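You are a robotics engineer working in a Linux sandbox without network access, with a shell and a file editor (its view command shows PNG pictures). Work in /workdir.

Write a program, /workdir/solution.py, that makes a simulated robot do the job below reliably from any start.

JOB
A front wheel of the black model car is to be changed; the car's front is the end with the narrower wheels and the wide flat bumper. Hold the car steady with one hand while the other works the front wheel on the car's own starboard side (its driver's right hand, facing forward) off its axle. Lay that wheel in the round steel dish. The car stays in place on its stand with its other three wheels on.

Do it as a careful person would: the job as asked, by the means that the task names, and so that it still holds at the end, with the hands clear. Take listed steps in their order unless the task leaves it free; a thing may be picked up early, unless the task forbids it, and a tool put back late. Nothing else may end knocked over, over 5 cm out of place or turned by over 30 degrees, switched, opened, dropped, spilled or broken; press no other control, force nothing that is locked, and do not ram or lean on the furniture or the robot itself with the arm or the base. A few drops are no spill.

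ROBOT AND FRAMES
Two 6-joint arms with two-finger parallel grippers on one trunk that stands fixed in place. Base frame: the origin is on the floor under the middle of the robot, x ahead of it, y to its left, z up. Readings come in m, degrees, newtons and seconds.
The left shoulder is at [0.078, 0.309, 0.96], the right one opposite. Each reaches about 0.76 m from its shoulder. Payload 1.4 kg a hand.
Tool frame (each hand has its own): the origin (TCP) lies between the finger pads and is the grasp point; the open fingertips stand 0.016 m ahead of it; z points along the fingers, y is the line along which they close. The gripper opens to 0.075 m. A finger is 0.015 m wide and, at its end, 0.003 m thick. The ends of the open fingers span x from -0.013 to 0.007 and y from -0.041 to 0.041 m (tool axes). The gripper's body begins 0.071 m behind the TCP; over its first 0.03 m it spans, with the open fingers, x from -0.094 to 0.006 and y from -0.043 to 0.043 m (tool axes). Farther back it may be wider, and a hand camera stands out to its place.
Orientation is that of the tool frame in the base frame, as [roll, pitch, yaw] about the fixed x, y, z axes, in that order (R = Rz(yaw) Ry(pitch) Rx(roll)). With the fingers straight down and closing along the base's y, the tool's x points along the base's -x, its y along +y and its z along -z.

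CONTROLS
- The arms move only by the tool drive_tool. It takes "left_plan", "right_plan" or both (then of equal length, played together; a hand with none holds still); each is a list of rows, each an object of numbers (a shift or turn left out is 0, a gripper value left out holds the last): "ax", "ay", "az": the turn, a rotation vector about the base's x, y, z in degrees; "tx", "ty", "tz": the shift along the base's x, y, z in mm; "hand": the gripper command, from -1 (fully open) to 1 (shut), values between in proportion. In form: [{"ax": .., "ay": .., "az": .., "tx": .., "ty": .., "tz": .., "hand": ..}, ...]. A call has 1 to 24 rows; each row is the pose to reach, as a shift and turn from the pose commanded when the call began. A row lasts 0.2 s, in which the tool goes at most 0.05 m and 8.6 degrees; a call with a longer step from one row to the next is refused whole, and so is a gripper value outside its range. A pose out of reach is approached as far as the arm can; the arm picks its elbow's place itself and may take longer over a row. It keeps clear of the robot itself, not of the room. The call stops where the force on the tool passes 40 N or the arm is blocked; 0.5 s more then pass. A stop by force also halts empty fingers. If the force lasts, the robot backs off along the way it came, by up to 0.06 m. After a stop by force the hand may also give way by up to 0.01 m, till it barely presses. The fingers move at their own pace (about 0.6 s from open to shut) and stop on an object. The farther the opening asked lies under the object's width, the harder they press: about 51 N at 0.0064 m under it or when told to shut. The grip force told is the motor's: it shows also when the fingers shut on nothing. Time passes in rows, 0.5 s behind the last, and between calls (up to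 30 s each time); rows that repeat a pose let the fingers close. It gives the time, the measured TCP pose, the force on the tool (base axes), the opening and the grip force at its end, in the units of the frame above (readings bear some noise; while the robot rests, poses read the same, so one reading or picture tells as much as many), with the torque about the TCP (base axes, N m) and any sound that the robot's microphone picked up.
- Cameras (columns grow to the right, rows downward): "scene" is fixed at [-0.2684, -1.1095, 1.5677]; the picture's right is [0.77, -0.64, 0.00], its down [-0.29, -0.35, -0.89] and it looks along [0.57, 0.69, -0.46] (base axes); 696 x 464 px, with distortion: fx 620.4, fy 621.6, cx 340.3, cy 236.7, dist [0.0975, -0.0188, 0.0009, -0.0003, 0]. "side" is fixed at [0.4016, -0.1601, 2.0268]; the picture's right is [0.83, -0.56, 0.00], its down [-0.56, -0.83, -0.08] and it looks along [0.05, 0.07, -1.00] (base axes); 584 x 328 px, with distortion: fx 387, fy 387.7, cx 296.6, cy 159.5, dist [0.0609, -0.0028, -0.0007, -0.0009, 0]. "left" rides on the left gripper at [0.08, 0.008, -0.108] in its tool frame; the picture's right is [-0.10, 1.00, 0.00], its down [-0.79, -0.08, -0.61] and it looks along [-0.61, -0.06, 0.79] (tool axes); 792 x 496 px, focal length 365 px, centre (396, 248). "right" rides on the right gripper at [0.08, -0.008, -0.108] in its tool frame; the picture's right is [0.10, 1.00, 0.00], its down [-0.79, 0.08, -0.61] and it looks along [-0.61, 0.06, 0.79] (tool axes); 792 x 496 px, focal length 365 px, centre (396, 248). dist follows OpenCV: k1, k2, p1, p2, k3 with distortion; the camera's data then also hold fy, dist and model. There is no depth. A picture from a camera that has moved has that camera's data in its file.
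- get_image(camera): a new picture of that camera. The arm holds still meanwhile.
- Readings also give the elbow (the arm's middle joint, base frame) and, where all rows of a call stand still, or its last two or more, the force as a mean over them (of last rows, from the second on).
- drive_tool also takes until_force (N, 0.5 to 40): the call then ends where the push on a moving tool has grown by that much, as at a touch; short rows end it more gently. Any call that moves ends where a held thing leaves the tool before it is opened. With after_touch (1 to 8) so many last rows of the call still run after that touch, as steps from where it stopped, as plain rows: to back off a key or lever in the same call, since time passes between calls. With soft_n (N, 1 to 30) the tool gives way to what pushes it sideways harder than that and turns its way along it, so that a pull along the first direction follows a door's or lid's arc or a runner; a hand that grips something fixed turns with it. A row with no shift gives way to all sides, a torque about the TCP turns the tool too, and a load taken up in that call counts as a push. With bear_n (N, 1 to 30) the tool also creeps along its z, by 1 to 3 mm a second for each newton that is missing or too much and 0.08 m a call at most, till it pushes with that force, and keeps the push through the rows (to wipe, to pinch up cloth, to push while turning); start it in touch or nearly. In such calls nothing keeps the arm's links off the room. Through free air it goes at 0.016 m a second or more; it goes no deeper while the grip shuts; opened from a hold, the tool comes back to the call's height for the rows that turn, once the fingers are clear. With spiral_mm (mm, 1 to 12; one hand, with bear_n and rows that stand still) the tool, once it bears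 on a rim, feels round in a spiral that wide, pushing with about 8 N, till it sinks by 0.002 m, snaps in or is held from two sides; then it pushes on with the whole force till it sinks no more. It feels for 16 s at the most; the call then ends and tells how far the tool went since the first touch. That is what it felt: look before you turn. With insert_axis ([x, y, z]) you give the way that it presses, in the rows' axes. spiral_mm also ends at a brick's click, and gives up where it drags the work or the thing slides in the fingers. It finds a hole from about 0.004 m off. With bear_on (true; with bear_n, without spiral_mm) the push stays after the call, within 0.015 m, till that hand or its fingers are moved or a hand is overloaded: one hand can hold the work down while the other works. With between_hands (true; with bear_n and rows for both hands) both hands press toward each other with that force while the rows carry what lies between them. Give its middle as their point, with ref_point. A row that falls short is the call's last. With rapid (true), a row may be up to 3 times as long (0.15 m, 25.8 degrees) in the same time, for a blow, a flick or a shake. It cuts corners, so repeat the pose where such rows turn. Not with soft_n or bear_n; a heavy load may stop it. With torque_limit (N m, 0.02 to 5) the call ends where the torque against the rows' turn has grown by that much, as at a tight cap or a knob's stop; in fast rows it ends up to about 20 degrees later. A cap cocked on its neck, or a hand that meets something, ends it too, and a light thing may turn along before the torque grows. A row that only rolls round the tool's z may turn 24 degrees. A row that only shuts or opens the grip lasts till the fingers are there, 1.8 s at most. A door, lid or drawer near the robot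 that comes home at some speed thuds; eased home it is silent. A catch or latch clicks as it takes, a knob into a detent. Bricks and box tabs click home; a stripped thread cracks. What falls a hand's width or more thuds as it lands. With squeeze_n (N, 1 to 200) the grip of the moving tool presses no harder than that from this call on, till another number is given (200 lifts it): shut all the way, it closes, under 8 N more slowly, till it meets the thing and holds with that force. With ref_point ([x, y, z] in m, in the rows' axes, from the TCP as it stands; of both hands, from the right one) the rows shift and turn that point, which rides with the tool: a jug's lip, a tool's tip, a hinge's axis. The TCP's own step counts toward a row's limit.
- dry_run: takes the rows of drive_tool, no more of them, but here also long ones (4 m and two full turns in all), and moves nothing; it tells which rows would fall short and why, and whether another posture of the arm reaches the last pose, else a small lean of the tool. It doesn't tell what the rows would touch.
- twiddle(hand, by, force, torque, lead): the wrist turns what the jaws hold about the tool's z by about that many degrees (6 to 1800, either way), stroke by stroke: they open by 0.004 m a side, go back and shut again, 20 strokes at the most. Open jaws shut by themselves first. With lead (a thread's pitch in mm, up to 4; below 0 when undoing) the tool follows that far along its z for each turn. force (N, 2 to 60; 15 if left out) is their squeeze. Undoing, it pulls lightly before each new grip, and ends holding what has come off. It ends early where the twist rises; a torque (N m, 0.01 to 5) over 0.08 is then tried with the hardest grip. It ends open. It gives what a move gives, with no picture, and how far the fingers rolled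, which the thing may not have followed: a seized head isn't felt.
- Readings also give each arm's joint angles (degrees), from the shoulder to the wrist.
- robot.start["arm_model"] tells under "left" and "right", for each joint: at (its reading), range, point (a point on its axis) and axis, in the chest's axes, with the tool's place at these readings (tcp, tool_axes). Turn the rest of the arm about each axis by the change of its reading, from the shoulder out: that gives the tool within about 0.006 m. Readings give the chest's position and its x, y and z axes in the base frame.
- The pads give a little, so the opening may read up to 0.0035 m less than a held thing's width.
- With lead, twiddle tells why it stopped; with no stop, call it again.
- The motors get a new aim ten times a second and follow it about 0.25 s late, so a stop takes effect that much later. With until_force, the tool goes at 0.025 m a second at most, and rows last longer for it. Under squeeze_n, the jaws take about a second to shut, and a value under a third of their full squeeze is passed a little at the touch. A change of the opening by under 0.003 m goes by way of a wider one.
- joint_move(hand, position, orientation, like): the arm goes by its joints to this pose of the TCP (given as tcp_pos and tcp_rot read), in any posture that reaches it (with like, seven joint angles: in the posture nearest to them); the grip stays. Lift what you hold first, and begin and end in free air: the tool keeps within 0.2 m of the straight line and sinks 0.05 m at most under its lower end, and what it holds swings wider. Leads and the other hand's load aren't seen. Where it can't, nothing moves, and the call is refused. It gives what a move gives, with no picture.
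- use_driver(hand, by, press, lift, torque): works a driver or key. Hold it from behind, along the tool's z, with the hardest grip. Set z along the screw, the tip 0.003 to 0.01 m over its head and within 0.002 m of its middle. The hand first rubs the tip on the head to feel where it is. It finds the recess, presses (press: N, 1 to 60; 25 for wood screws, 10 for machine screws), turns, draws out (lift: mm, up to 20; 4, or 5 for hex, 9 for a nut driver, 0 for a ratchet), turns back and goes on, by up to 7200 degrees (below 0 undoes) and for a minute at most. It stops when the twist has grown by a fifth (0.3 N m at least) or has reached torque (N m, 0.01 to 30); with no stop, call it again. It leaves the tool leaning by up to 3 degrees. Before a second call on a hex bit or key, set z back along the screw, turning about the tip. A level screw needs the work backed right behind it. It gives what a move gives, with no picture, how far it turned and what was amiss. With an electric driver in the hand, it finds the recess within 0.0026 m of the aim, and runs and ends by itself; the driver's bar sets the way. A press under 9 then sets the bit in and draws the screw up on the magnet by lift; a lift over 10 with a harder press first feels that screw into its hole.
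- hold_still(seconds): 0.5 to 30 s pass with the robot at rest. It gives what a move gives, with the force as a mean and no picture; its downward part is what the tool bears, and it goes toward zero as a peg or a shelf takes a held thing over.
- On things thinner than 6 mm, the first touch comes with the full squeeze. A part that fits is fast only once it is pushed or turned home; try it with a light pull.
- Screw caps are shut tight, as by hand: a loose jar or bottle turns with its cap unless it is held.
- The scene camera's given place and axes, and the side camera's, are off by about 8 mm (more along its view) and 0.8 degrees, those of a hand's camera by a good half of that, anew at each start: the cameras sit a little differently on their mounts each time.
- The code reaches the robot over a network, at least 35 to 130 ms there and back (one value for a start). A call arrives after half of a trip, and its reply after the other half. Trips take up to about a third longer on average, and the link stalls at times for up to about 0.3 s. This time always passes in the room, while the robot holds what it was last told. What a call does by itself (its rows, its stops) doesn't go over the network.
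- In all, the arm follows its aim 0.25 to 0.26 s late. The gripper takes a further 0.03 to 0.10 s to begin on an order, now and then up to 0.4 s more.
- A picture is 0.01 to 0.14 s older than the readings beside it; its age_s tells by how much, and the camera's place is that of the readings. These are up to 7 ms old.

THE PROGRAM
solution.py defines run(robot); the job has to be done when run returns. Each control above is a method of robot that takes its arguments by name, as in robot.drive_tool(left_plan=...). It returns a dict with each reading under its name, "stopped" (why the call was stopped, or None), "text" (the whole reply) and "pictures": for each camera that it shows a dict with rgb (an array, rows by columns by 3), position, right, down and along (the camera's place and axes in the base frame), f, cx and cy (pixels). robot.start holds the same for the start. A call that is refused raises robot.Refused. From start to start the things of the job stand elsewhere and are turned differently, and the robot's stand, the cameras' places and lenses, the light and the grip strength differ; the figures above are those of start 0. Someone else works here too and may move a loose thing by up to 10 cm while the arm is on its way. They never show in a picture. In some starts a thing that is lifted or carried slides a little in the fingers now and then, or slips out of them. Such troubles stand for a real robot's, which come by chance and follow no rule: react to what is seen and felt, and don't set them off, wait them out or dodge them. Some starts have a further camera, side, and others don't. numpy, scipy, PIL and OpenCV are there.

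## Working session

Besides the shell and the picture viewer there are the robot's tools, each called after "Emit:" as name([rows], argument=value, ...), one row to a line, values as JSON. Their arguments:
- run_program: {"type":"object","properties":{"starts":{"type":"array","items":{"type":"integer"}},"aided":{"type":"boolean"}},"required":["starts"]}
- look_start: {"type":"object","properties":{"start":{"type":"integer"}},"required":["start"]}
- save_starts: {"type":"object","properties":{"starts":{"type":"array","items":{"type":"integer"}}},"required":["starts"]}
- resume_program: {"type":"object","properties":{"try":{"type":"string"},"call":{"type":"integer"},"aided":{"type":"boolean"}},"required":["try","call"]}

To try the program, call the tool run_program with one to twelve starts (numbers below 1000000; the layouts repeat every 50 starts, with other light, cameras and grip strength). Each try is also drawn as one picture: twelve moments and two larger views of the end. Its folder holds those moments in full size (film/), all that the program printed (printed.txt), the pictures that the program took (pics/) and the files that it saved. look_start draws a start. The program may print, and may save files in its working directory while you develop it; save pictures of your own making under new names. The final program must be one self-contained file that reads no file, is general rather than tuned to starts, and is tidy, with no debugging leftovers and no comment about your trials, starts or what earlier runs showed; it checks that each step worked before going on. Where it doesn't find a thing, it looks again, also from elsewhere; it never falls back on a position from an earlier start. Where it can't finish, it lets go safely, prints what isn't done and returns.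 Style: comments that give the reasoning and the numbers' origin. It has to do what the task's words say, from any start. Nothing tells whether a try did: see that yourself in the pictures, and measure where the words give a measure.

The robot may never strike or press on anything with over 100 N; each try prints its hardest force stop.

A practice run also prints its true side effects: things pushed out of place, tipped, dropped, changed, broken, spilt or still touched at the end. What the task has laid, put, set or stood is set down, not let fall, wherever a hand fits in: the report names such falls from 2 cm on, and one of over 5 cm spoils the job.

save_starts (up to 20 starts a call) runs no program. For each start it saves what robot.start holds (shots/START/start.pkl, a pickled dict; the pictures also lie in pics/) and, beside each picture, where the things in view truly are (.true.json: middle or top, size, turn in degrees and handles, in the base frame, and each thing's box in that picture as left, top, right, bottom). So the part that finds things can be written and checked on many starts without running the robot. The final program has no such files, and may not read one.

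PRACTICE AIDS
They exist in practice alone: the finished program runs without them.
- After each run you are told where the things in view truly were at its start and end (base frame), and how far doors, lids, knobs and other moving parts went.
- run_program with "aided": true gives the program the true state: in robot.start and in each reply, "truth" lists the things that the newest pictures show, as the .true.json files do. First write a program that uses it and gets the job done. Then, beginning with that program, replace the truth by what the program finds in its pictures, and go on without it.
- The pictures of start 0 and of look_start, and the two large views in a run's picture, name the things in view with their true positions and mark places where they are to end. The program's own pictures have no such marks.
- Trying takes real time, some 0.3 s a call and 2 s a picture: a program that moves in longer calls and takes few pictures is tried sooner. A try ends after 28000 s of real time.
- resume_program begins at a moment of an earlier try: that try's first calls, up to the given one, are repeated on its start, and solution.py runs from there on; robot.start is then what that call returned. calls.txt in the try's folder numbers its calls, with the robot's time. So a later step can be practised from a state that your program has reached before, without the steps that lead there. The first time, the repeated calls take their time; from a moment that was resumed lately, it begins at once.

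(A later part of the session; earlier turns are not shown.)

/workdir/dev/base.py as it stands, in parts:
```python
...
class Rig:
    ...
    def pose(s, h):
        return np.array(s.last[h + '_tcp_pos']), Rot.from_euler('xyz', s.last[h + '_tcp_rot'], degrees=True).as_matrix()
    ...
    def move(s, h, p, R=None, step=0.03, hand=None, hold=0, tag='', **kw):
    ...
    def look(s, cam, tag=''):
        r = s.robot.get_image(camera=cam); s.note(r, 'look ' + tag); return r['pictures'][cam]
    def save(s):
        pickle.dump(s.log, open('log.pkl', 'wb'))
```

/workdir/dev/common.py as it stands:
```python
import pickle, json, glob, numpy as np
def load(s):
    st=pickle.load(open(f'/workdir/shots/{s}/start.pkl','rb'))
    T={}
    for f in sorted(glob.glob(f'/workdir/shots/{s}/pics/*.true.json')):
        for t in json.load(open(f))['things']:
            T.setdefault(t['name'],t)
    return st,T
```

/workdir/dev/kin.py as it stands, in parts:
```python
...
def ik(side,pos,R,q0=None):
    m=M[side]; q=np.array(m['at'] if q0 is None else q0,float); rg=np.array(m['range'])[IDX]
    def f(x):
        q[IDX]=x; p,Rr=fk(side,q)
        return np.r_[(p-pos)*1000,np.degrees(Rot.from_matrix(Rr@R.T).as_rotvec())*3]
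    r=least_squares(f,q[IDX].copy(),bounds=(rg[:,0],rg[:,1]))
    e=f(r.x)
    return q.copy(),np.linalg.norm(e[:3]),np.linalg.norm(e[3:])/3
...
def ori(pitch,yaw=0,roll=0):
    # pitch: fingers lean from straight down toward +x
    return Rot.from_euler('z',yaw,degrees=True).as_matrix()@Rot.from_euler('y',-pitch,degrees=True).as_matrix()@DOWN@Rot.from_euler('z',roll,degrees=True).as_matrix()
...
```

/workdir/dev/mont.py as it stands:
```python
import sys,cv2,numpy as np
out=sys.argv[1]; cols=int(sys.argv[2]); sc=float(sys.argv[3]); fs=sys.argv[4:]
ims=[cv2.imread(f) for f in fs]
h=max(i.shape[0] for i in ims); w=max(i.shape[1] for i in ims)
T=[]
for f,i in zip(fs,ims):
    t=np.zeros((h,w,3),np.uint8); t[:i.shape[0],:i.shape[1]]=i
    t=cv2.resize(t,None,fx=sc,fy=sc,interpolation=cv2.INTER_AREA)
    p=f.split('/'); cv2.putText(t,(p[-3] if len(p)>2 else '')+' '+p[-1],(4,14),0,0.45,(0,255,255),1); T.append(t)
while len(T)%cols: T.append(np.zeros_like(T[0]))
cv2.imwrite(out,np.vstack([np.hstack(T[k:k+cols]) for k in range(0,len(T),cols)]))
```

View /workdir/pics/m1.png

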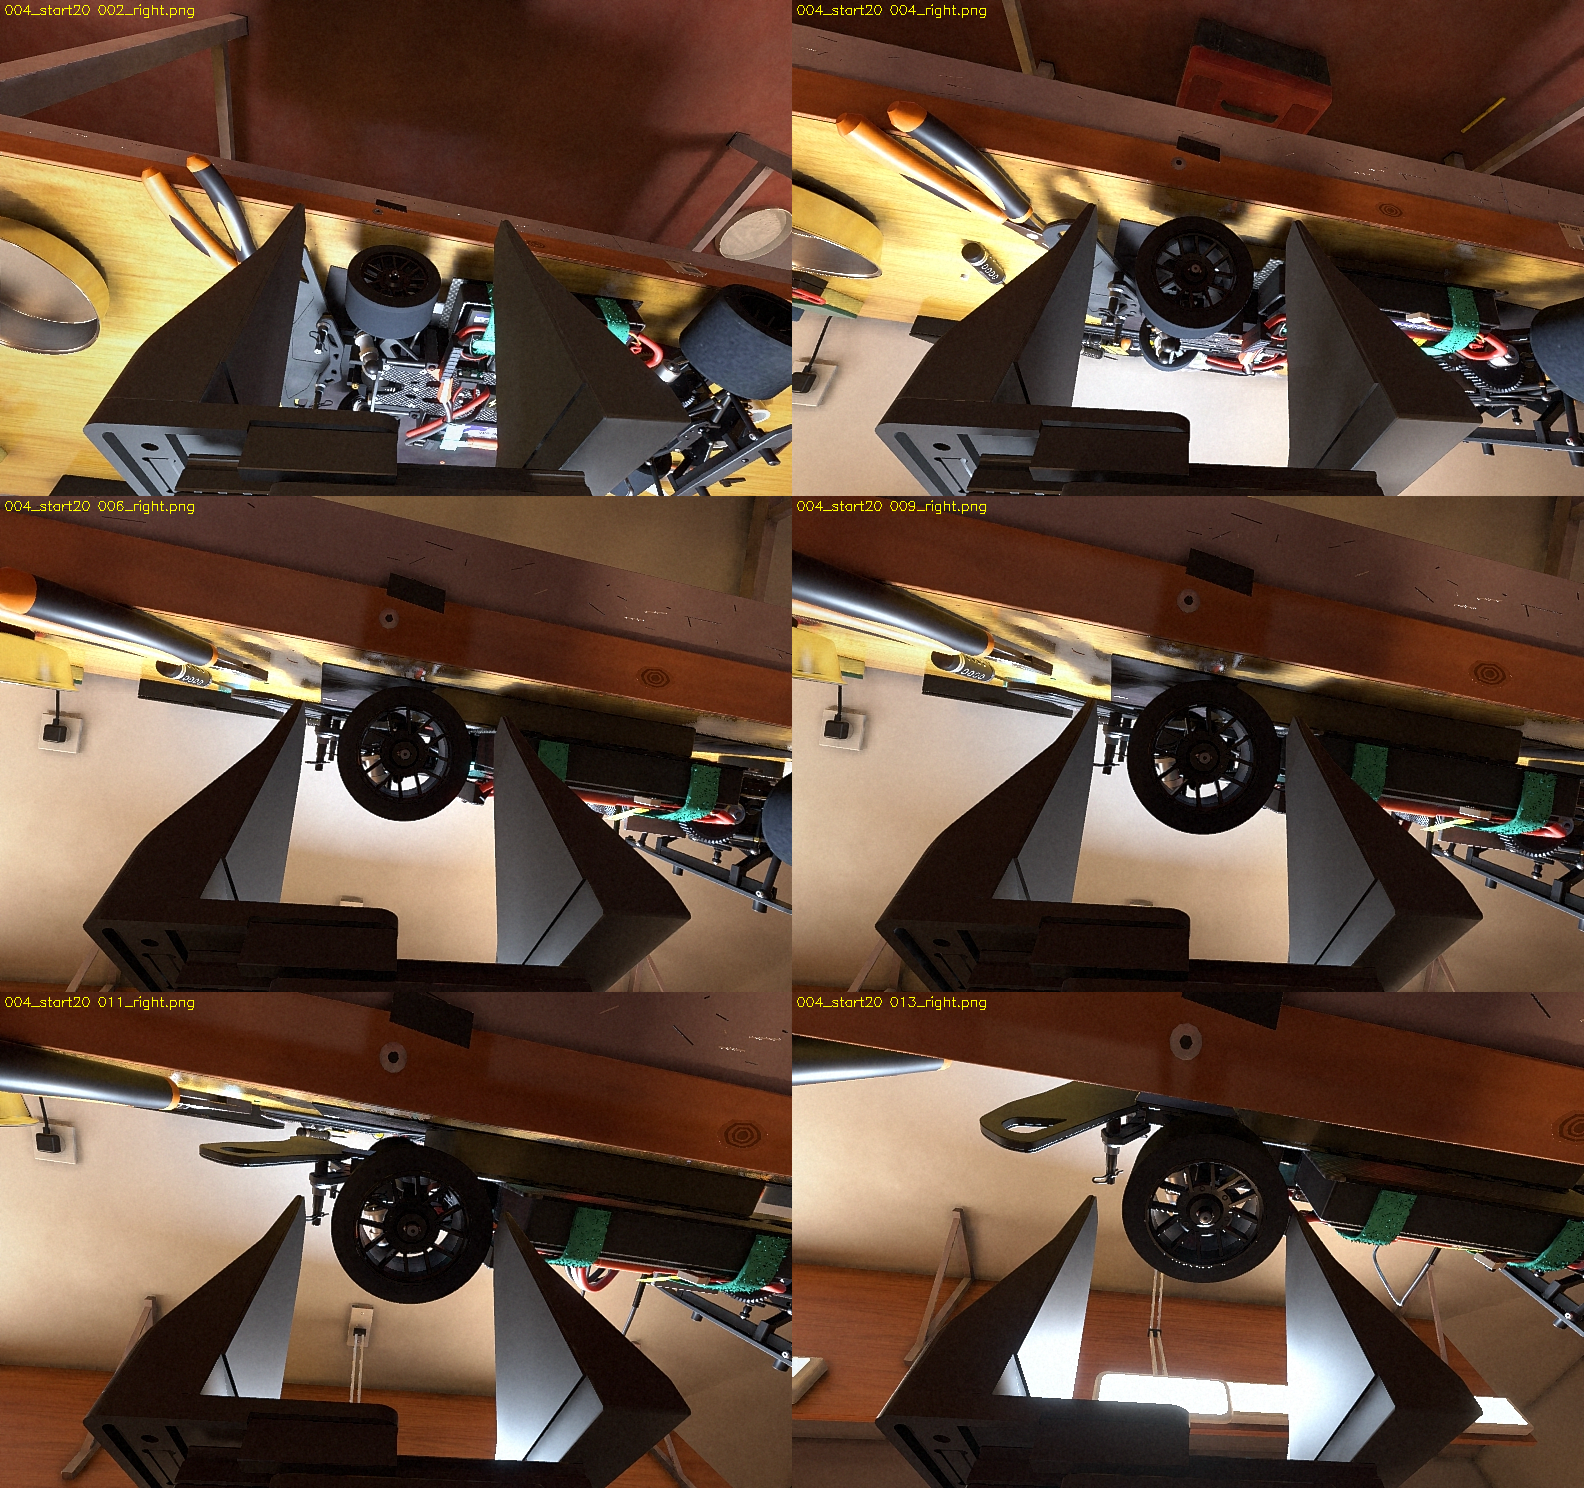

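View /workdir/pics/m2.png

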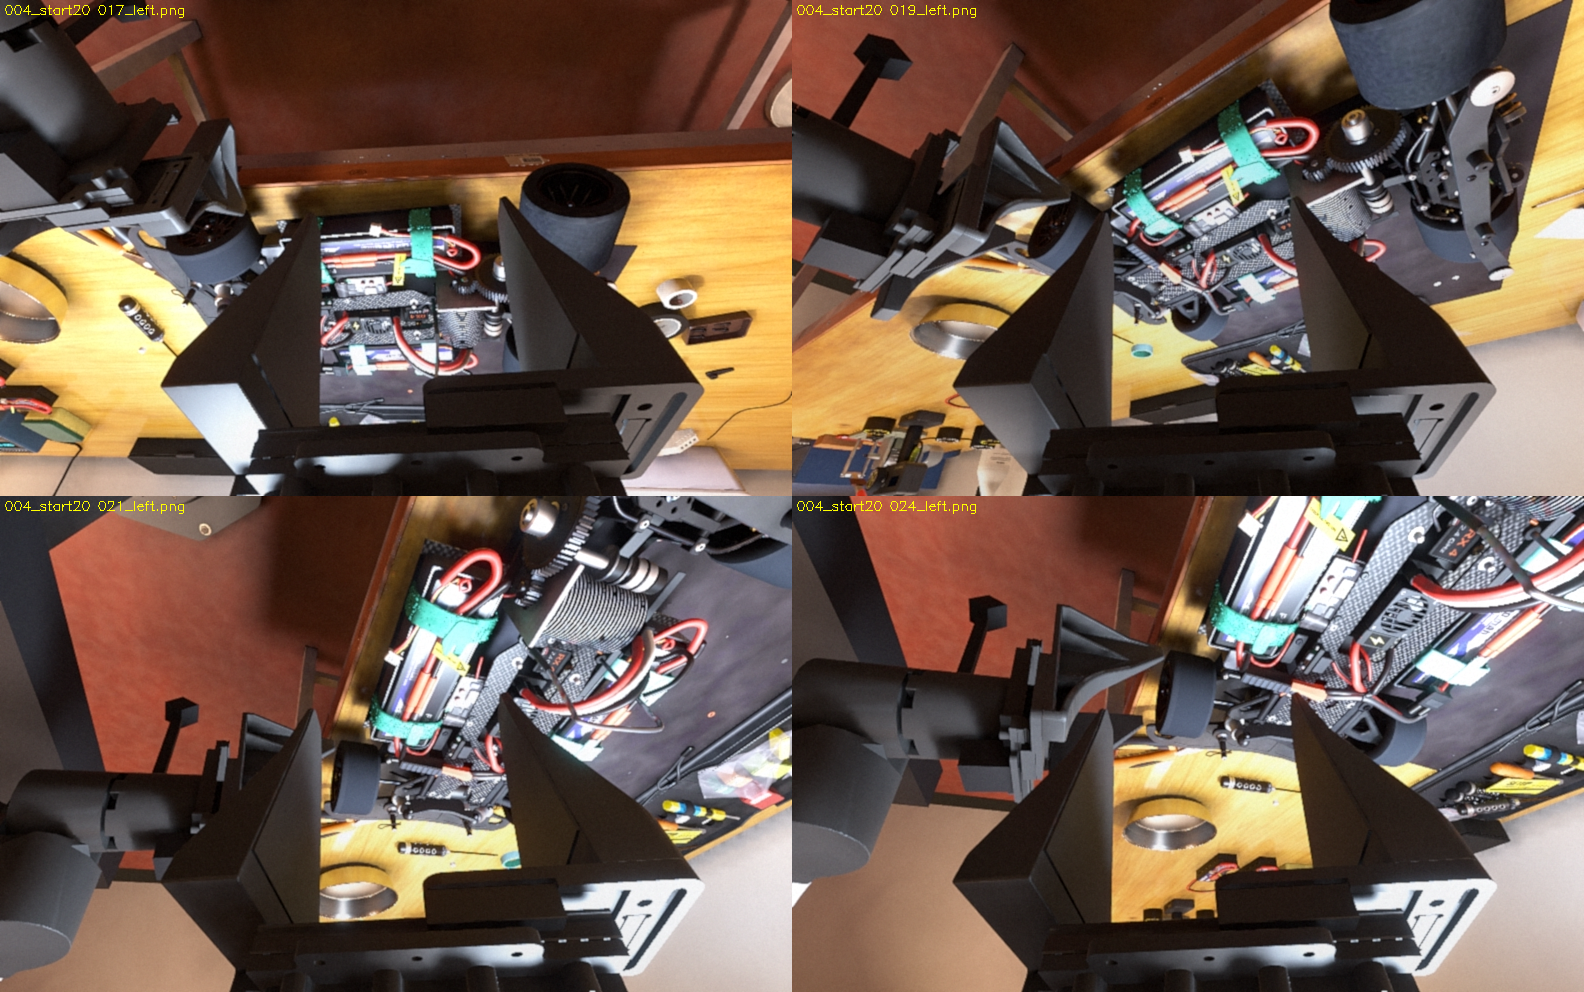

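```bash
cd /workdir/dev && python3 -c "
from kin import *
np.set_printoptions(precision=1,suppress=True)
w=np.array([0.428,0.003,0.896])
for d,yaw,roll in [((0.05,0.1,0.15),-25,0),((0.10,0.03,0.14),-30,0),((0.13,0.0,0.12),-30,0),((0.10,-0.03,0.12),-30,50),((0.13,0.1,0.14),-20,0),((0.13,0.2,0.15),-10,0),((0.09,0.1,0.15),-20,70),((0.09,0.0,0.09),-30,70)]:
    for p in range(0,70,5):
        q,e,r=ik('left',w+d,ori(p,yaw,roll))
        if e<0.1 and q[4]<84 and q[3]>25: print(d,yaw,roll,p,q);break
for d,yaw,roll in [((0.05,0.0,0.15),35,0),((0.10,0.03,0.12),35,0),((0.09,0.03,0.10),35,-55),((0.09,-0.03,0.08),35,-55)]:
    for p in range(0,70,5):
        q,e,r=ik('right',w+d,ori(p,yaw,roll))
        if e<0.1 and q[4]<84 and q[3]>25: print(d,yaw,roll,p,q);break
"
```

```text
(0.05, 0.1, 0.15) -25 0 25 [25.2 35.1  0.  43.8 76.2 90.1  0.2]
(0.1, 0.03, 0.14) -30 0 35 [29.7 47.8  0.  27.3 69.9 89.8 -0.3]
(0.13, 0.0, 0.12) -30 0 45 [30.9 41.8  0.  48.1 45.1 90.7  0.7]
(0.1, -0.03, 0.12) -30 50 40 [ 39.7  42.9   0.   45.8  51.7  96.2 -42.5]
(0.13, 0.1, 0.14) -20 0 35 [21.8 45.5  0.  31.6 67.9 91.   1.5]
(0.13, 0.2, 0.15) -10 0 35 [11.2 34.7  0.  47.9 62.4 90.7  1. ]
(0.09, 0.1, 0.15) -20 70 25 [ 29.   39.1   0.   39.9  76.2  93.8 -61.8]
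(0.09, 0.0, 0.09) -30 70 25 [ 38.1  50.7   0.   33.9  70.7  93.4 -62.6]
(0.05, 0.0, 0.15) 35 0 35 [36.1 38.2  0.  42.1 64.7 90.6  0.9]
(0.1, 0.03, 0.12) 35 0 40 [35.5 49.5  0.  31.7 58.8 90.3  0.4]
(0.09, 0.03, 0.1) 35 -55 35 [ 40.4  44.9   0.   45.   55.2  93.1 -50.6]
(0.09, -0.03, 0.08) 35 -55 25 [ 34.6  45.3   0.   44.9  64.8  89.8 -55.3]
```

```bash
cd /workdir && cat dev/base.py - > solution.py <<'E'

def run(robot):
    g = Rig(robot)
    w = np.array(g.T['front wheel']['centre'])
    hl=g.pose('left'); hr=g.pose('right')
    g.move('right', [0.28,-0.25,1.0], ori(10, 0))
    for d,yaw,roll,p in [((0.05,0.1,0.15),-25,0,25),((0.10,0.03,0.14),-30,0,35),((0.13,0.0,0.12),-30,0,42),((0.10,-0.03,0.12),-30,50,38),((0.09,0.0,0.09),-30,70,25),((0.09,0.1,0.15),-20,70,25),((0.13,0.1,0.15),-20,0,37),((0.13,0.2,0.16),-10,0,35),((0.09,0.15,0.15),-20,-60,25),((0.09,0.04,0.14),-30,-55,30)]:
        g.move('left', w + d, ori(p,yaw,roll)); g.look('left')
    g.move('left', w + [0.0,0.1,0.15], ori(25,-20,0))
    g.move('left', [0.28,0.3,1.03], ori(15, 0))
    for d,yaw,roll,p in [((0.05,0.0,0.15),35,0,35),((0.10,0.03,0.12),35,0,40),((0.09,0.03,0.10),35,-55,35),((0.09,-0.03,0.08),35,-55,25),((0.07,-0.03,0.08),35,55,25)]:
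        g.move('right', w + d, ori(p,yaw,roll)); g.look('right')
    g.save()
E
```

```text
(no output)
```

Emit:
run_program(starts=[25], aided=true)

```text
start 25: the program ran to its end; ended at 39 s after 33 calls; force stops 0; side effects: none; picture: runs/005_start25/film.png
truly, at the start (base frame, m): model car middle [0.534, 0.119, 0.936], turned -90.0 degrees; steel parts dish middle [0.474, -0.369, 0.871], turned 14.0 degrees; pack A connector middle [0.443, 0.134, 0.907], turned to -0.0 degrees (shut 0.0, open 40.0); right rear battery strap middle [0.443, 0.183, 0.896], turned -90.0 degrees; right battery plug middle [0.444, 0.11, 0.907], turned 4.0 degrees; battery pack middle [0.438, 0.148, 0.9], turned -86.0 degrees; red battery lead middle [0.444, 0.079, 0.908]; right front battery strap middle [0.449, 0.09, 0.895], turned -90.0 degrees; rear wheel middle [0.412, 0.294, 0.901], turned -86.0 degrees; black battery lead middle [0.45, 0.079, 0.909]; pinion gear middle [0.473, 0.218, 0.91], turned to -0.0 degrees (shut 0.0, open 360.0); spur gear middle [0.468, 0.251, 0.906], turned to 0.0 degrees (shut 0.0, open 360.0); front wheel middle [0.428, 0.003, 0.896], turned -86.0 degrees; pliers middle [0.446, -0.127, 0.857], turned -153.0 degrees; car power switch middle [0.49, 0.087, 0.915], slid to 0.0 (shut 0.0, open 0.004); body clip middle [0.481, -0.046, 0.914], turned -65.0 degrees
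truly, at the end (base frame, m): model car middle [0.534, 0.119, 0.936], turned -90.0 degrees; steel parts dish middle [0.474, -0.369, 0.871], turned 14.0 degrees; body clip middle [0.481, -0.046, 0.914], turned -65.0 degrees; right body post middle [0.485, -0.045, 0.909], turned to -0.0 degrees (shut -90.0, open 90.0); body clip middle [0.574, -0.037, 0.914], turned -144.0 degrees; left body post middle [0.576, -0.041, 0.909], turned to -0.0 degrees (shut -90.0, open 90.0); front wheel middle [0.428, 0.003, 0.896], turned -86.0 degrees; car power switch middle [0.49, 0.087, 0.915], slid to 0.0 (shut 0.0, open 0.004); red battery lead middle [0.444, 0.079, 0.908]; right front battery strap middle [0.449, 0.09, 0.895], turned -90.0 degrees; left steering knuckle middle [0.625, 0.015, 0.896], turned to 0.0 degrees (shut -14.0, open 14.0); front wheel middle [0.631, 0.016, 0.896], turned 94.0 degrees; right battery plug middle [0.444, 0.11, 0.907], turned 4.0 degrees; pliers middle [0.446, -0.127, 0.857], turned -153.0 degrees; left front axle middle [0.637, 0.016, 0.896], turned to 0.0 degrees (shut 0.0, open 360.0); pliers handle middle [0.439, -0.158, 0.858], turned to 0.0 degrees (shut 0.0, open 32.0)
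truly, parts that move: pack A connector turns from 0 (shut) to 40 (open) degrees: -0 at the start, -0 to -0 on the way, -0 at the end; pinion gear turns from 0 (shut) to 360 (open) degrees: -0 at the start, -0 to -0 on the way, -0 at the end; spur gear turns from 0 (shut) to 360 (open) degrees: 0 at the start, 0 to 0 on the way, 0 at the end; car power switch slides from 0 (shut) to 4 (open) mm: 0 at the start, 0 to 0 on the way, 0 at the end; pliers handle turns from 0 (shut) to 32 (open) degrees: 0 at the start, 0 to 0 on the way, 0 at the end; cooling fan turns from 0 (shut) to 360 (open) degrees: 0 at the start, 0 to 0 on the way, 0 at the end; right body post turns from -90 (shut) to 90 (open) degrees: -0 at the start, -0 to -0 on the way, -0 at the end; left body post turns from -90 (shut) to 90 (open) degrees: -0 at the start, -0 to -0 on the way, -0 at the end
2802 -0.2505  0.9984] err [ 0.2 -0.5 -1.6] [-0.4  0.6 -0.3] F [3.0, 1.0, 2.5] T [-0.05, 0.03, -0.04] w 0.075 0.0 None []
 left t 3.8 pos [0.4746 0.1034 1.0474] err [-3.4  0.4  1.4] [ 0.2 -0.2  0.4] F [-9.4, 3.3, -7.0] T [0.02, -0.03, 0.06] w 0.075 0.0 None []
 left t 5.2 pos [0.527  0.0347 1.0393] err [-1.   1.7  3.3] [-0.2 -0.1  0.5] F [-9.0, 5.4, -5.1] T [-0.03, -0.03, 0.08] w 0.075 0.1 None []
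 left t 6.3 pos [0.557  0.005  1.0157] err [-1.   2.  -0.3] [-0.   0.2  0.1] F [-5.2, 2.9, -2.0] T [0.05, 0.07, -0.01] w 0.075 0.0 None []
 left t 8.8 pos [ 0.529  -0.0267  1.009 ] err [ 1.   0.3 -7. ] [0.2 0.7 0.1] F [-1.9, 3.0, -2.0] T [-0.09, -0.03, -0.02] w 0.075 0.1 None []
 left t 10.3 pos [0.5168 0.0024 0.9928] err [-1.2 -0.6  6.8] [-0.5 -0.5  0.1] F [0.4, -1.2, 0.7] T [-0.01, -0.02, 0.06] w 0.075 0.0 None []
 left t 11.9 pos [0.5204 0.1005 1.0375] err [ 2.4 -2.5 -8.5] [ 0.2  0.5 -0.4] F [3.3, -3.2, 0.3] T [-0.03, -0.05, 0.03] w 0.075 0.1 None []
 left t 15.0 pos [0.556  0.1019 1.0417] err [-2.  -1.1 -4.3] [ 0.5  1.  -0.6] F [-1.4, 0.1, -1.0] T [0.02, 0.02, -0.07] w 0.075 0.1 None []
 left t 16.5 pos [0.5594 0.2024 1.0515] err [ 1.4 -0.6 -4.5] [0.2 0.7 0.2] F [-2.5, 0.7, -1.2] T [0.0, -0.02, 0.08] w 0.075 0.1 None []
 left t 19.2 pos [0.5178 0.1556 1.0409] err [-0.2  2.6 -5.1] [0.6 0.9 0.2] F [-7.0, 2.1, -5.4] T [0.05, -0.09, -0.07] w 0.075 0.0 None []
 left t 20.7 pos [0.5158 0.0453 1.0387] err [-2.2  2.3  2.7] [-0.4 -0.   0.4] F [-2.4, 1.8, -1.3] T [-0.02, 0.02, 0.0] w 0.075 0.0 None []
 left t 23.0 pos [0.4302 0.1025 1.0423] err [ 2.2 -0.5 -3.7] [-0.2  0.6  0.2] F [4.0, -2.1, 1.7] T [-0.07, 0.0, 0.05] w 0.075 0.1 None []
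 left t 25.4 pos [0.2832 0.298  1.0288] err [ 3.2 -2.  -1.2] [ 0.1 -0.3  0.3] F [3.0, -1.2, 2.9] T [0.05, 0.0, 0.07] w 0.075 0.0 None []
 right t 28.2 pos [0.4777 0.0029 1.0509] err [-0.3 -0.1  4.9] [ 0.4 -0.7 -0.7] F [5.2, 5.0, 5.3] T [-0.03, 0.05, -0.11] w 0.075 0.0 None []
 right t 29.6 pos [0.5261 0.0349 1.0205] err [-1.9  1.9  4.5] [ 0.1 -0.5  0. ] F [-8.8, -6.7, -4.2] T [0.05, -0.08, -0.05] w 0.075 0.2 None []
 right t 32.3 pos [0.5175 0.0317 0.9879] err [-0.5 -1.3 -8.1] [-0.4  1.  -0.3] F [11.7, 10.0, 3.4] T [-0.05, 0.12, -0.02] w 0.075 0.1 None []
 right t 33.8 pos [ 0.5161 -0.0254  0.9777] err [-1.9  1.6  1.7] [ 0.1 -0.2 -0.2] F [-10.9, -7.1, -4.5] T [0.11, -0.01, 0.0] w 0.075 0.1 None []
 right t 38.3 pos [ 0.4978 -0.0263  0.9687] err [-0.2  0.7 -7.3] [-0.7  1.   0.4] F [7.1, 4.4, 2.1] T [-0.03, 0.02, 0.02] w 0.075 0.0 None []
```

```bash
cd /workdir; R=runs/005_start25/pics; ls $R/*.png | tr '\n' ' '; L=($(ls $R/*left.png | tail -n +2)); Q=($(ls $R/*right.png | tail -n +2)); python3 dev/mont.py pics/m1.png 2 1 ${L[1]} ${L[2]} ${L[4]} ${L[6]} ${L[8]} ${L[9]};  python3 dev/mont.py pics/m2.png 2 1 ${Q[@]:1:4}
```

```text
runs/005_start25/pics/000_left.png runs/005_start25/pics/000_right.png runs/005_start25/pics/000_scene.png runs/005_start25/pics/000_side.png runs/005_start25/pics/003_left.png runs/005_start25/pics/006_left.png runs/005_start25/pics/008_left.png runs/005_start25/pics/010_left.png runs/005_start25/pics/013_left.png runs/005_start25/pics/015_left.png runs/005_start25/pics/017_left.png runs/005_start25/pics/020_left.png runs/005_start25/pics/022_left.png runs/005_start25/pics/024_left.png runs/005_start25/pics/030_right.png runs/005_start25/pics/032_right.png runs/005_start25/pics/034_right.png runs/005_start25/pics/037_right.png runs/005_start25/pics/039_right.png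 
```

View /workdir/pics/m1.png

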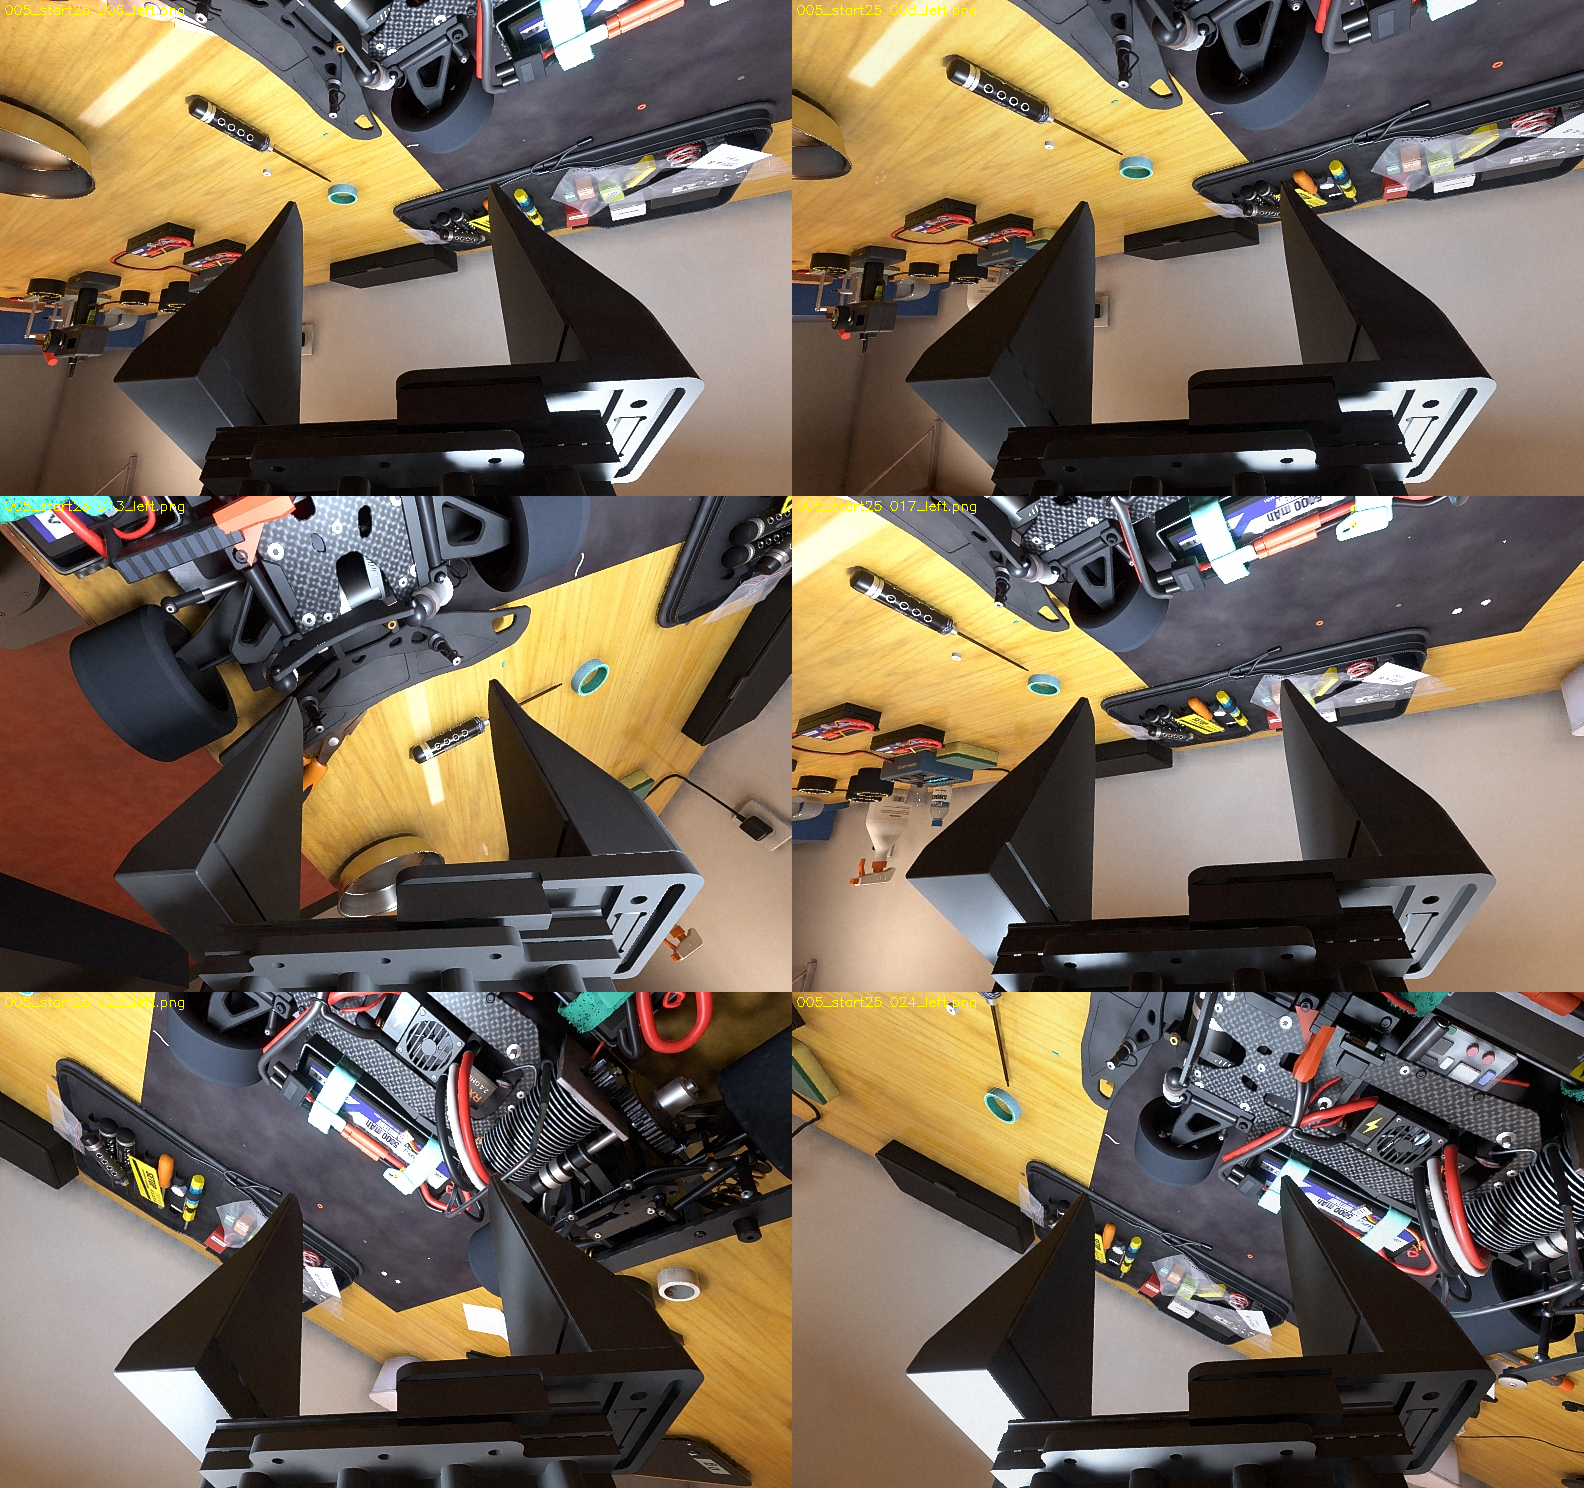

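View /workdir/pics/m2.png

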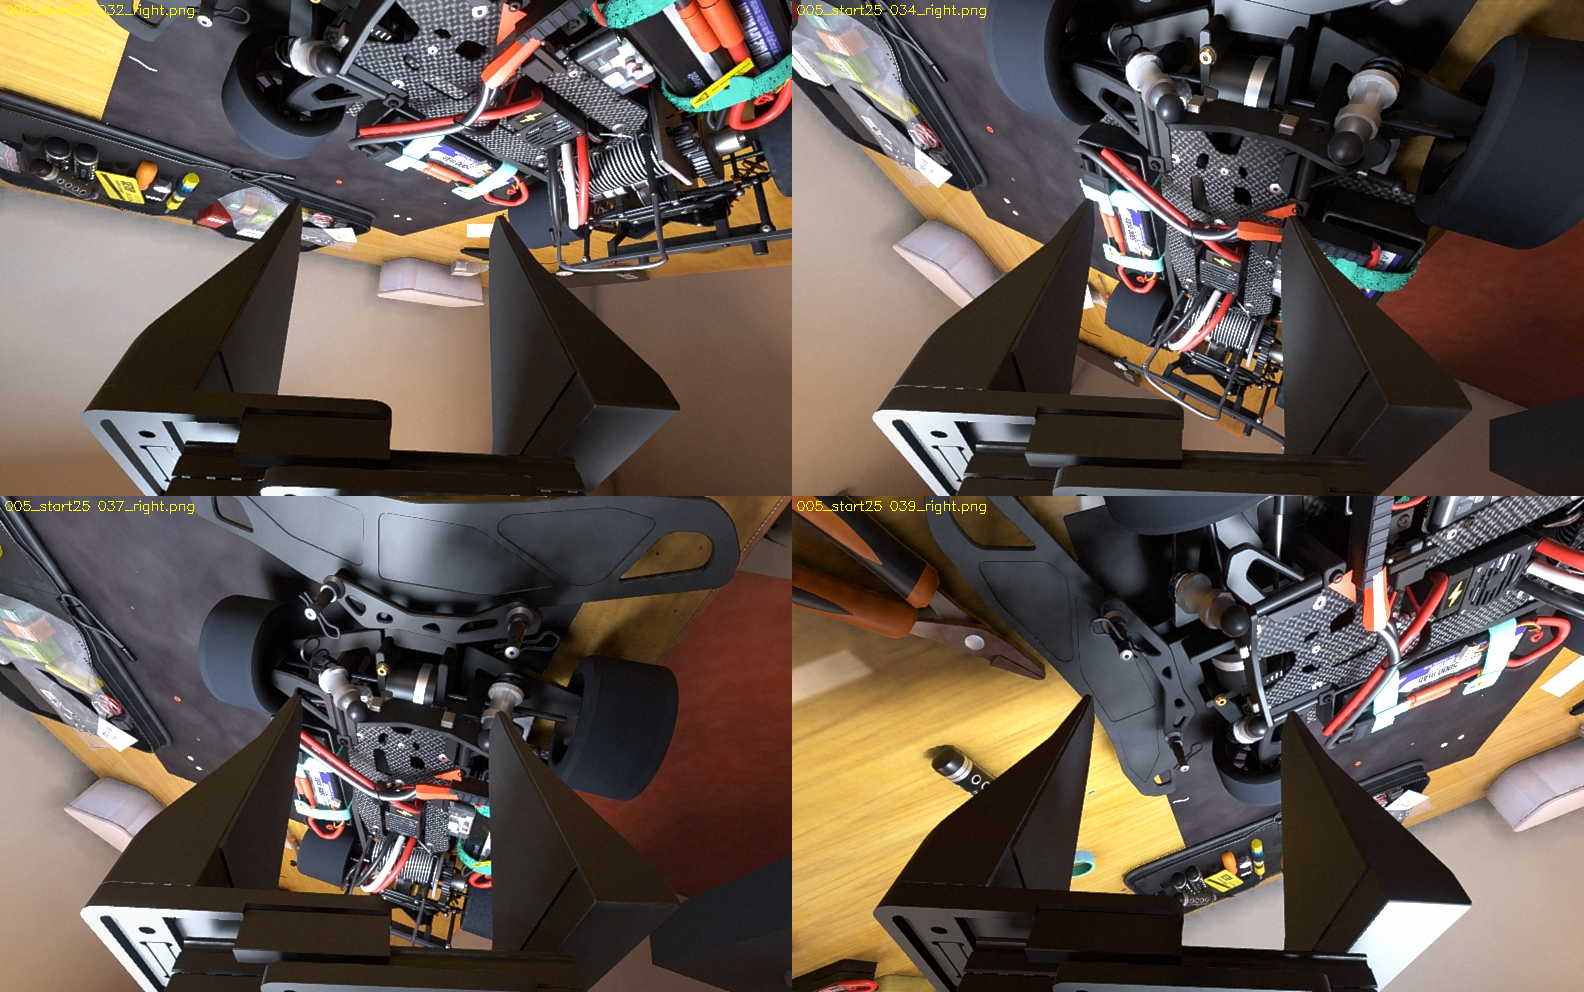

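```bash
cd /workdir; python3 -c "
import cv2,numpy as np
a=cv2.imread('runs/005_start25/pics/032_right.png')[180:300,240:560]
b=cv2.imread('runs/004_start20/pics/009_right.png')[170:350,240:560]
f=lambda x:(255*(cv2.resize(x,None,fx=4,fy=4,interpolation=cv2.INTER_CUBIC)/255.)**0.5).astype(np.uint8)
cv2.imwrite('pics/z.png',np.vstack([f(a),f(b)]))
"
```

```text
(no output)
```

View /workdir/pics/z.png

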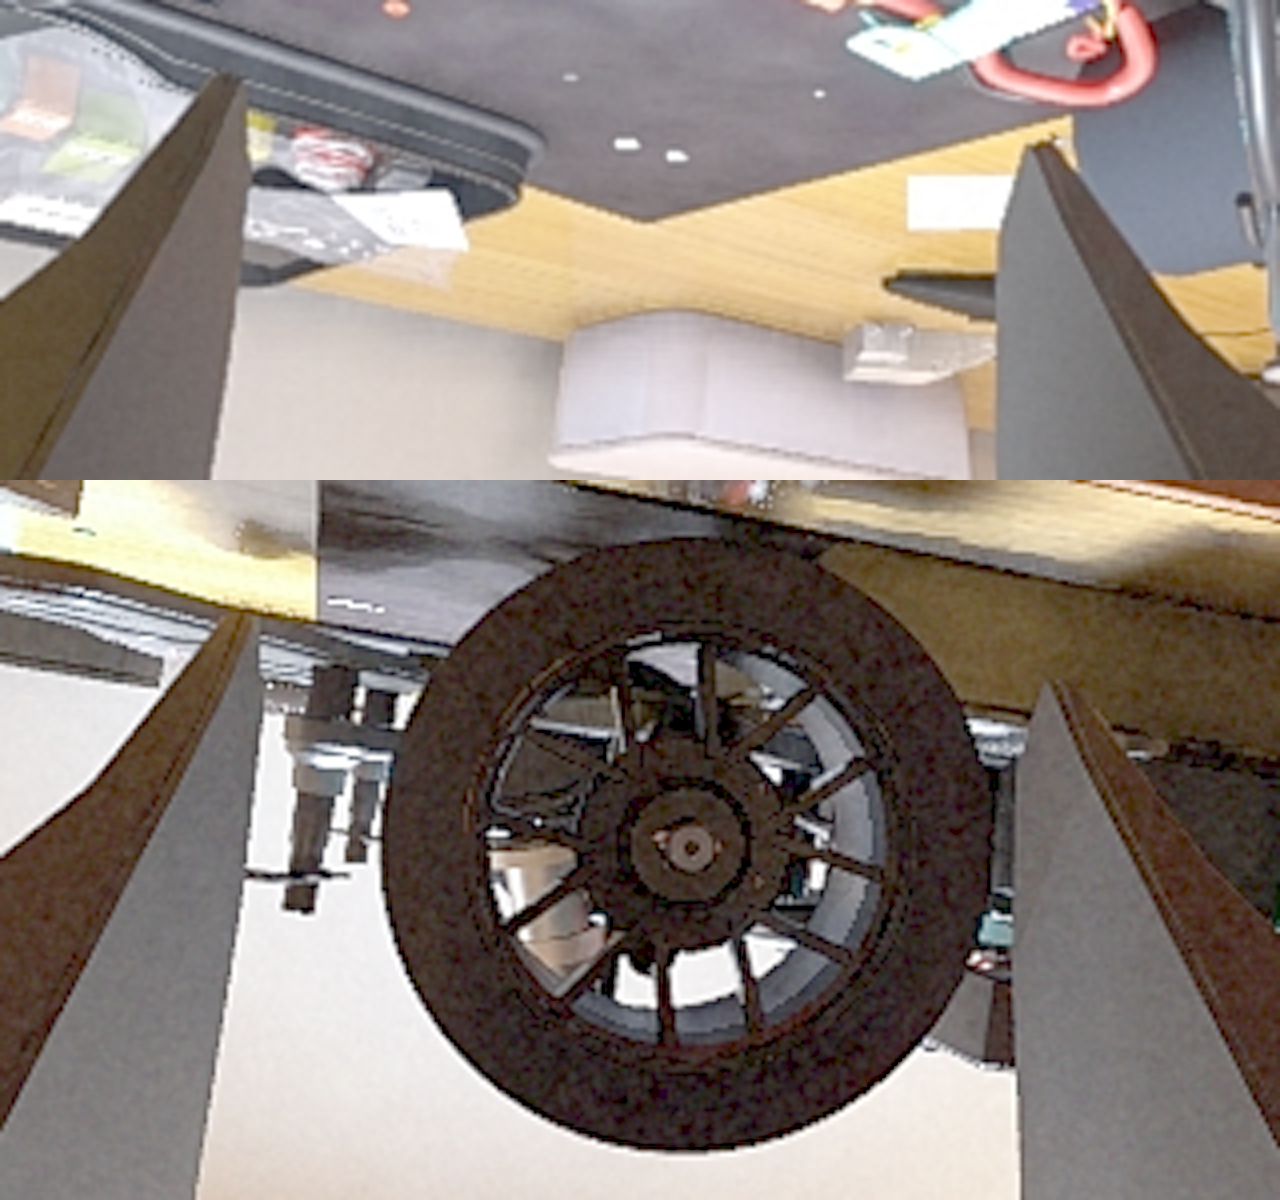

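```bash
cd /workdir && cat > dev/vis0.py <<'E'
import cv2
from scipy.optimize import minimize
from scipy import ndimage as ndi

class View:
    def __init__(s, pic, mount=np.zeros(3)):
        s.rgb = np.asarray(pic['rgb'])
        U, _, Vt = np.linalg.svd(np.array([pic['right'], pic['down'], pic['along']], float).T)
        s.R = U @ Vt
        s.pos = np.array(pic['position'], float) + s.R @ mount
        s.f = np.array([pic['f'], pic.get('fy', pic['f'])]); s.c = np.array([pic['cx'], pic['cy']])
        s.log = np.log(cv2.GaussianBlur(s.rgb.astype(np.float32).mean(2), (0, 0), 0.8) + 6)
    def project(s, P):
        q = (P - s.pos) @ s.R
        return q[..., :2] / np.maximum(q[..., 2:], 1e-3) * s.f + s.c
    def ray(s, uv):
        uv = (np.asarray(uv, float) - s.c) / s.f
        return np.concatenate([uv, np.ones_like(uv[..., :1])], -1) @ s.R.T
    def sample(s, img, P):
        uv = s.project(P)
        return ndi.map_coordinates(img, [uv[..., 1], uv[..., 0]], order=1, mode='nearest')

def ring(axis, n):
    a = np.cross(axis, [0, 0, 1.0]) if abs(axis[2]) < 0.9 else np.cross(axis, [1.0, 0, 0])
    a /= np.linalg.norm(a); b = np.cross(axis, a)
    t = np.arange(n) * 2 * np.pi / n
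    return np.cos(t)[:, None] * a + np.sin(t)[:, None] * b

def face_score(v, C, axis, r, d, n=48):
    u = ring(axis, n); C = C[..., None, :]
    out = v.sample(v.log, C + u * (r + d)); inn = v.sample(v.log, C + u * (r - d)); wall = v.sample(v.log, C + u * (r - 0.005))
    return np.tanh((out - inn) / 0.5).mean(-1) - wall.std(-1)

def fit_face(v, guess, axis, r=0.0345, span=0.024):
    g = np.arange(-span, span + 1e-6, 0.002)
    G = guess + np.stack(np.meshgrid(g, g, g[::2]), -1).reshape(-1, 3) @ v.R.T
    c = G[np.argmax(face_score(v, G, axis, r, 0.0025))]
    for d in (0.0015, 0.0007):
        res = minimize(lambda x: -face_score(v, x, axis, r, d, 120), c, method='Nelder-Mead', options=dict(initial_simplex=c + np.vstack([np.zeros(3), np.eye(3) * d]), xatol=2e-5, fatol=1e-4))
        c = res.x
    return c, -res.fun

def tips(pic):
    g = cv2.GaussianBlur(np.asarray(pic['rgb']).astype(np.float32).mean(2), (0, 0), 0.7)
    bg = np.median(g[170:270, 350:450])
    lab, _ = ndi.label(g[140:300] < 0.62 * bg)
    out = []
    for lo, hi in ((200, 396), (396, 600)):
        l = lab[-1, lo:hi]; k = np.bincount(l[l > 0]).argmax()
        vv, uu = np.nonzero(lab == k)
        top = vv <= vv.min() + 3
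        out.append((uu[top].mean(), vv.min() + 140))
    return np.array(out)

def mount_from(pic, uv, p, R):
    v = View(pic)
    P = p + np.array([[0.003, -0.0385, 0.016], [0.003, 0.0385, 0.016]]) @ R.T
    d = v.ray(uv); d /= np.linalg.norm(d, axis=1)[:, None]
    A = np.vstack([np.eye(3) - np.outer(x, x) for x in d]); b = np.concatenate([(np.eye(3) - np.outer(x, x)) @ q for x, q in zip(d, P)])
    pos = np.linalg.lstsq(A, b, rcond=None)[0]
    return v.R.T @ (pos - v.pos), np.linalg.norm(A @ pos - b)
E
cat dev/base.py dev/vis0.py - > solution.py <<'E'

def settle(g, h, p, R, tol=0.0008, n=4, hand=None):
    for i in range(n):
        q, Q = g.pose(h)
        e = p - q
        if np.linalg.norm(e) < tol: break
        g.move(h, g.cmd[h][0] + e * (1 if i == 0 else 0.9), R, step=0.012, tag='settle', hand=hand)
    print('settled', np.round((g.pose(h)[0] - p) * 1000, 1))

def run(robot):
    np.set_printoptions(precision=4, suppress=True)
    g = Rig(robot)
    w = np.array(g.T['front wheel']['centre'])
    a = np.array([1, 0.063, 0]); a /= np.linalg.norm(a)
    g.move('right', [0.36, -0.15, 1.08], ori(55, 0)); pic = g.look('right')
    uv = tips(pic); m, res = mount_from(pic, uv, *g.pose('right')); print(uv, m, res)
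    R = ori(55, 3.6)
    g.move('right', w - a * 0.12, R)
    face = w - a * 0.0175
    for back in (0.10, 0.06, 0.03, 0.018, 0.005, -0.008):
        settle(g, 'right', face - a * back + [0, 0, 0.000], R)
        v = View(g.look('right'), m)
        face, sc = fit_face(v, face, a, span=0.024 if back > 0.05 else 0.008)
        print('FACE', back, (face - (w - a * 0.0175)) * 1000, sc)
    g.move('right', g.cmd['right'][0], hand=1, hold=3, tag='grip'); g.look('right'); g.look('scene')
    for i in range(10):
        g.move('right', g.cmd['right'][0] - a * 0.006, step=0.003, hold=2, tag='pull'); g.look('side')
        print({t['name']: (t['centre'], t.get('yaw')) for t in g.log[-1][1]['truth'] if t['name'] in ('model car', 'front wheel', 'rear wheel')})
    g.look('right'); g.look('scene')
    g.save()
E
```

```text
(no output)
```

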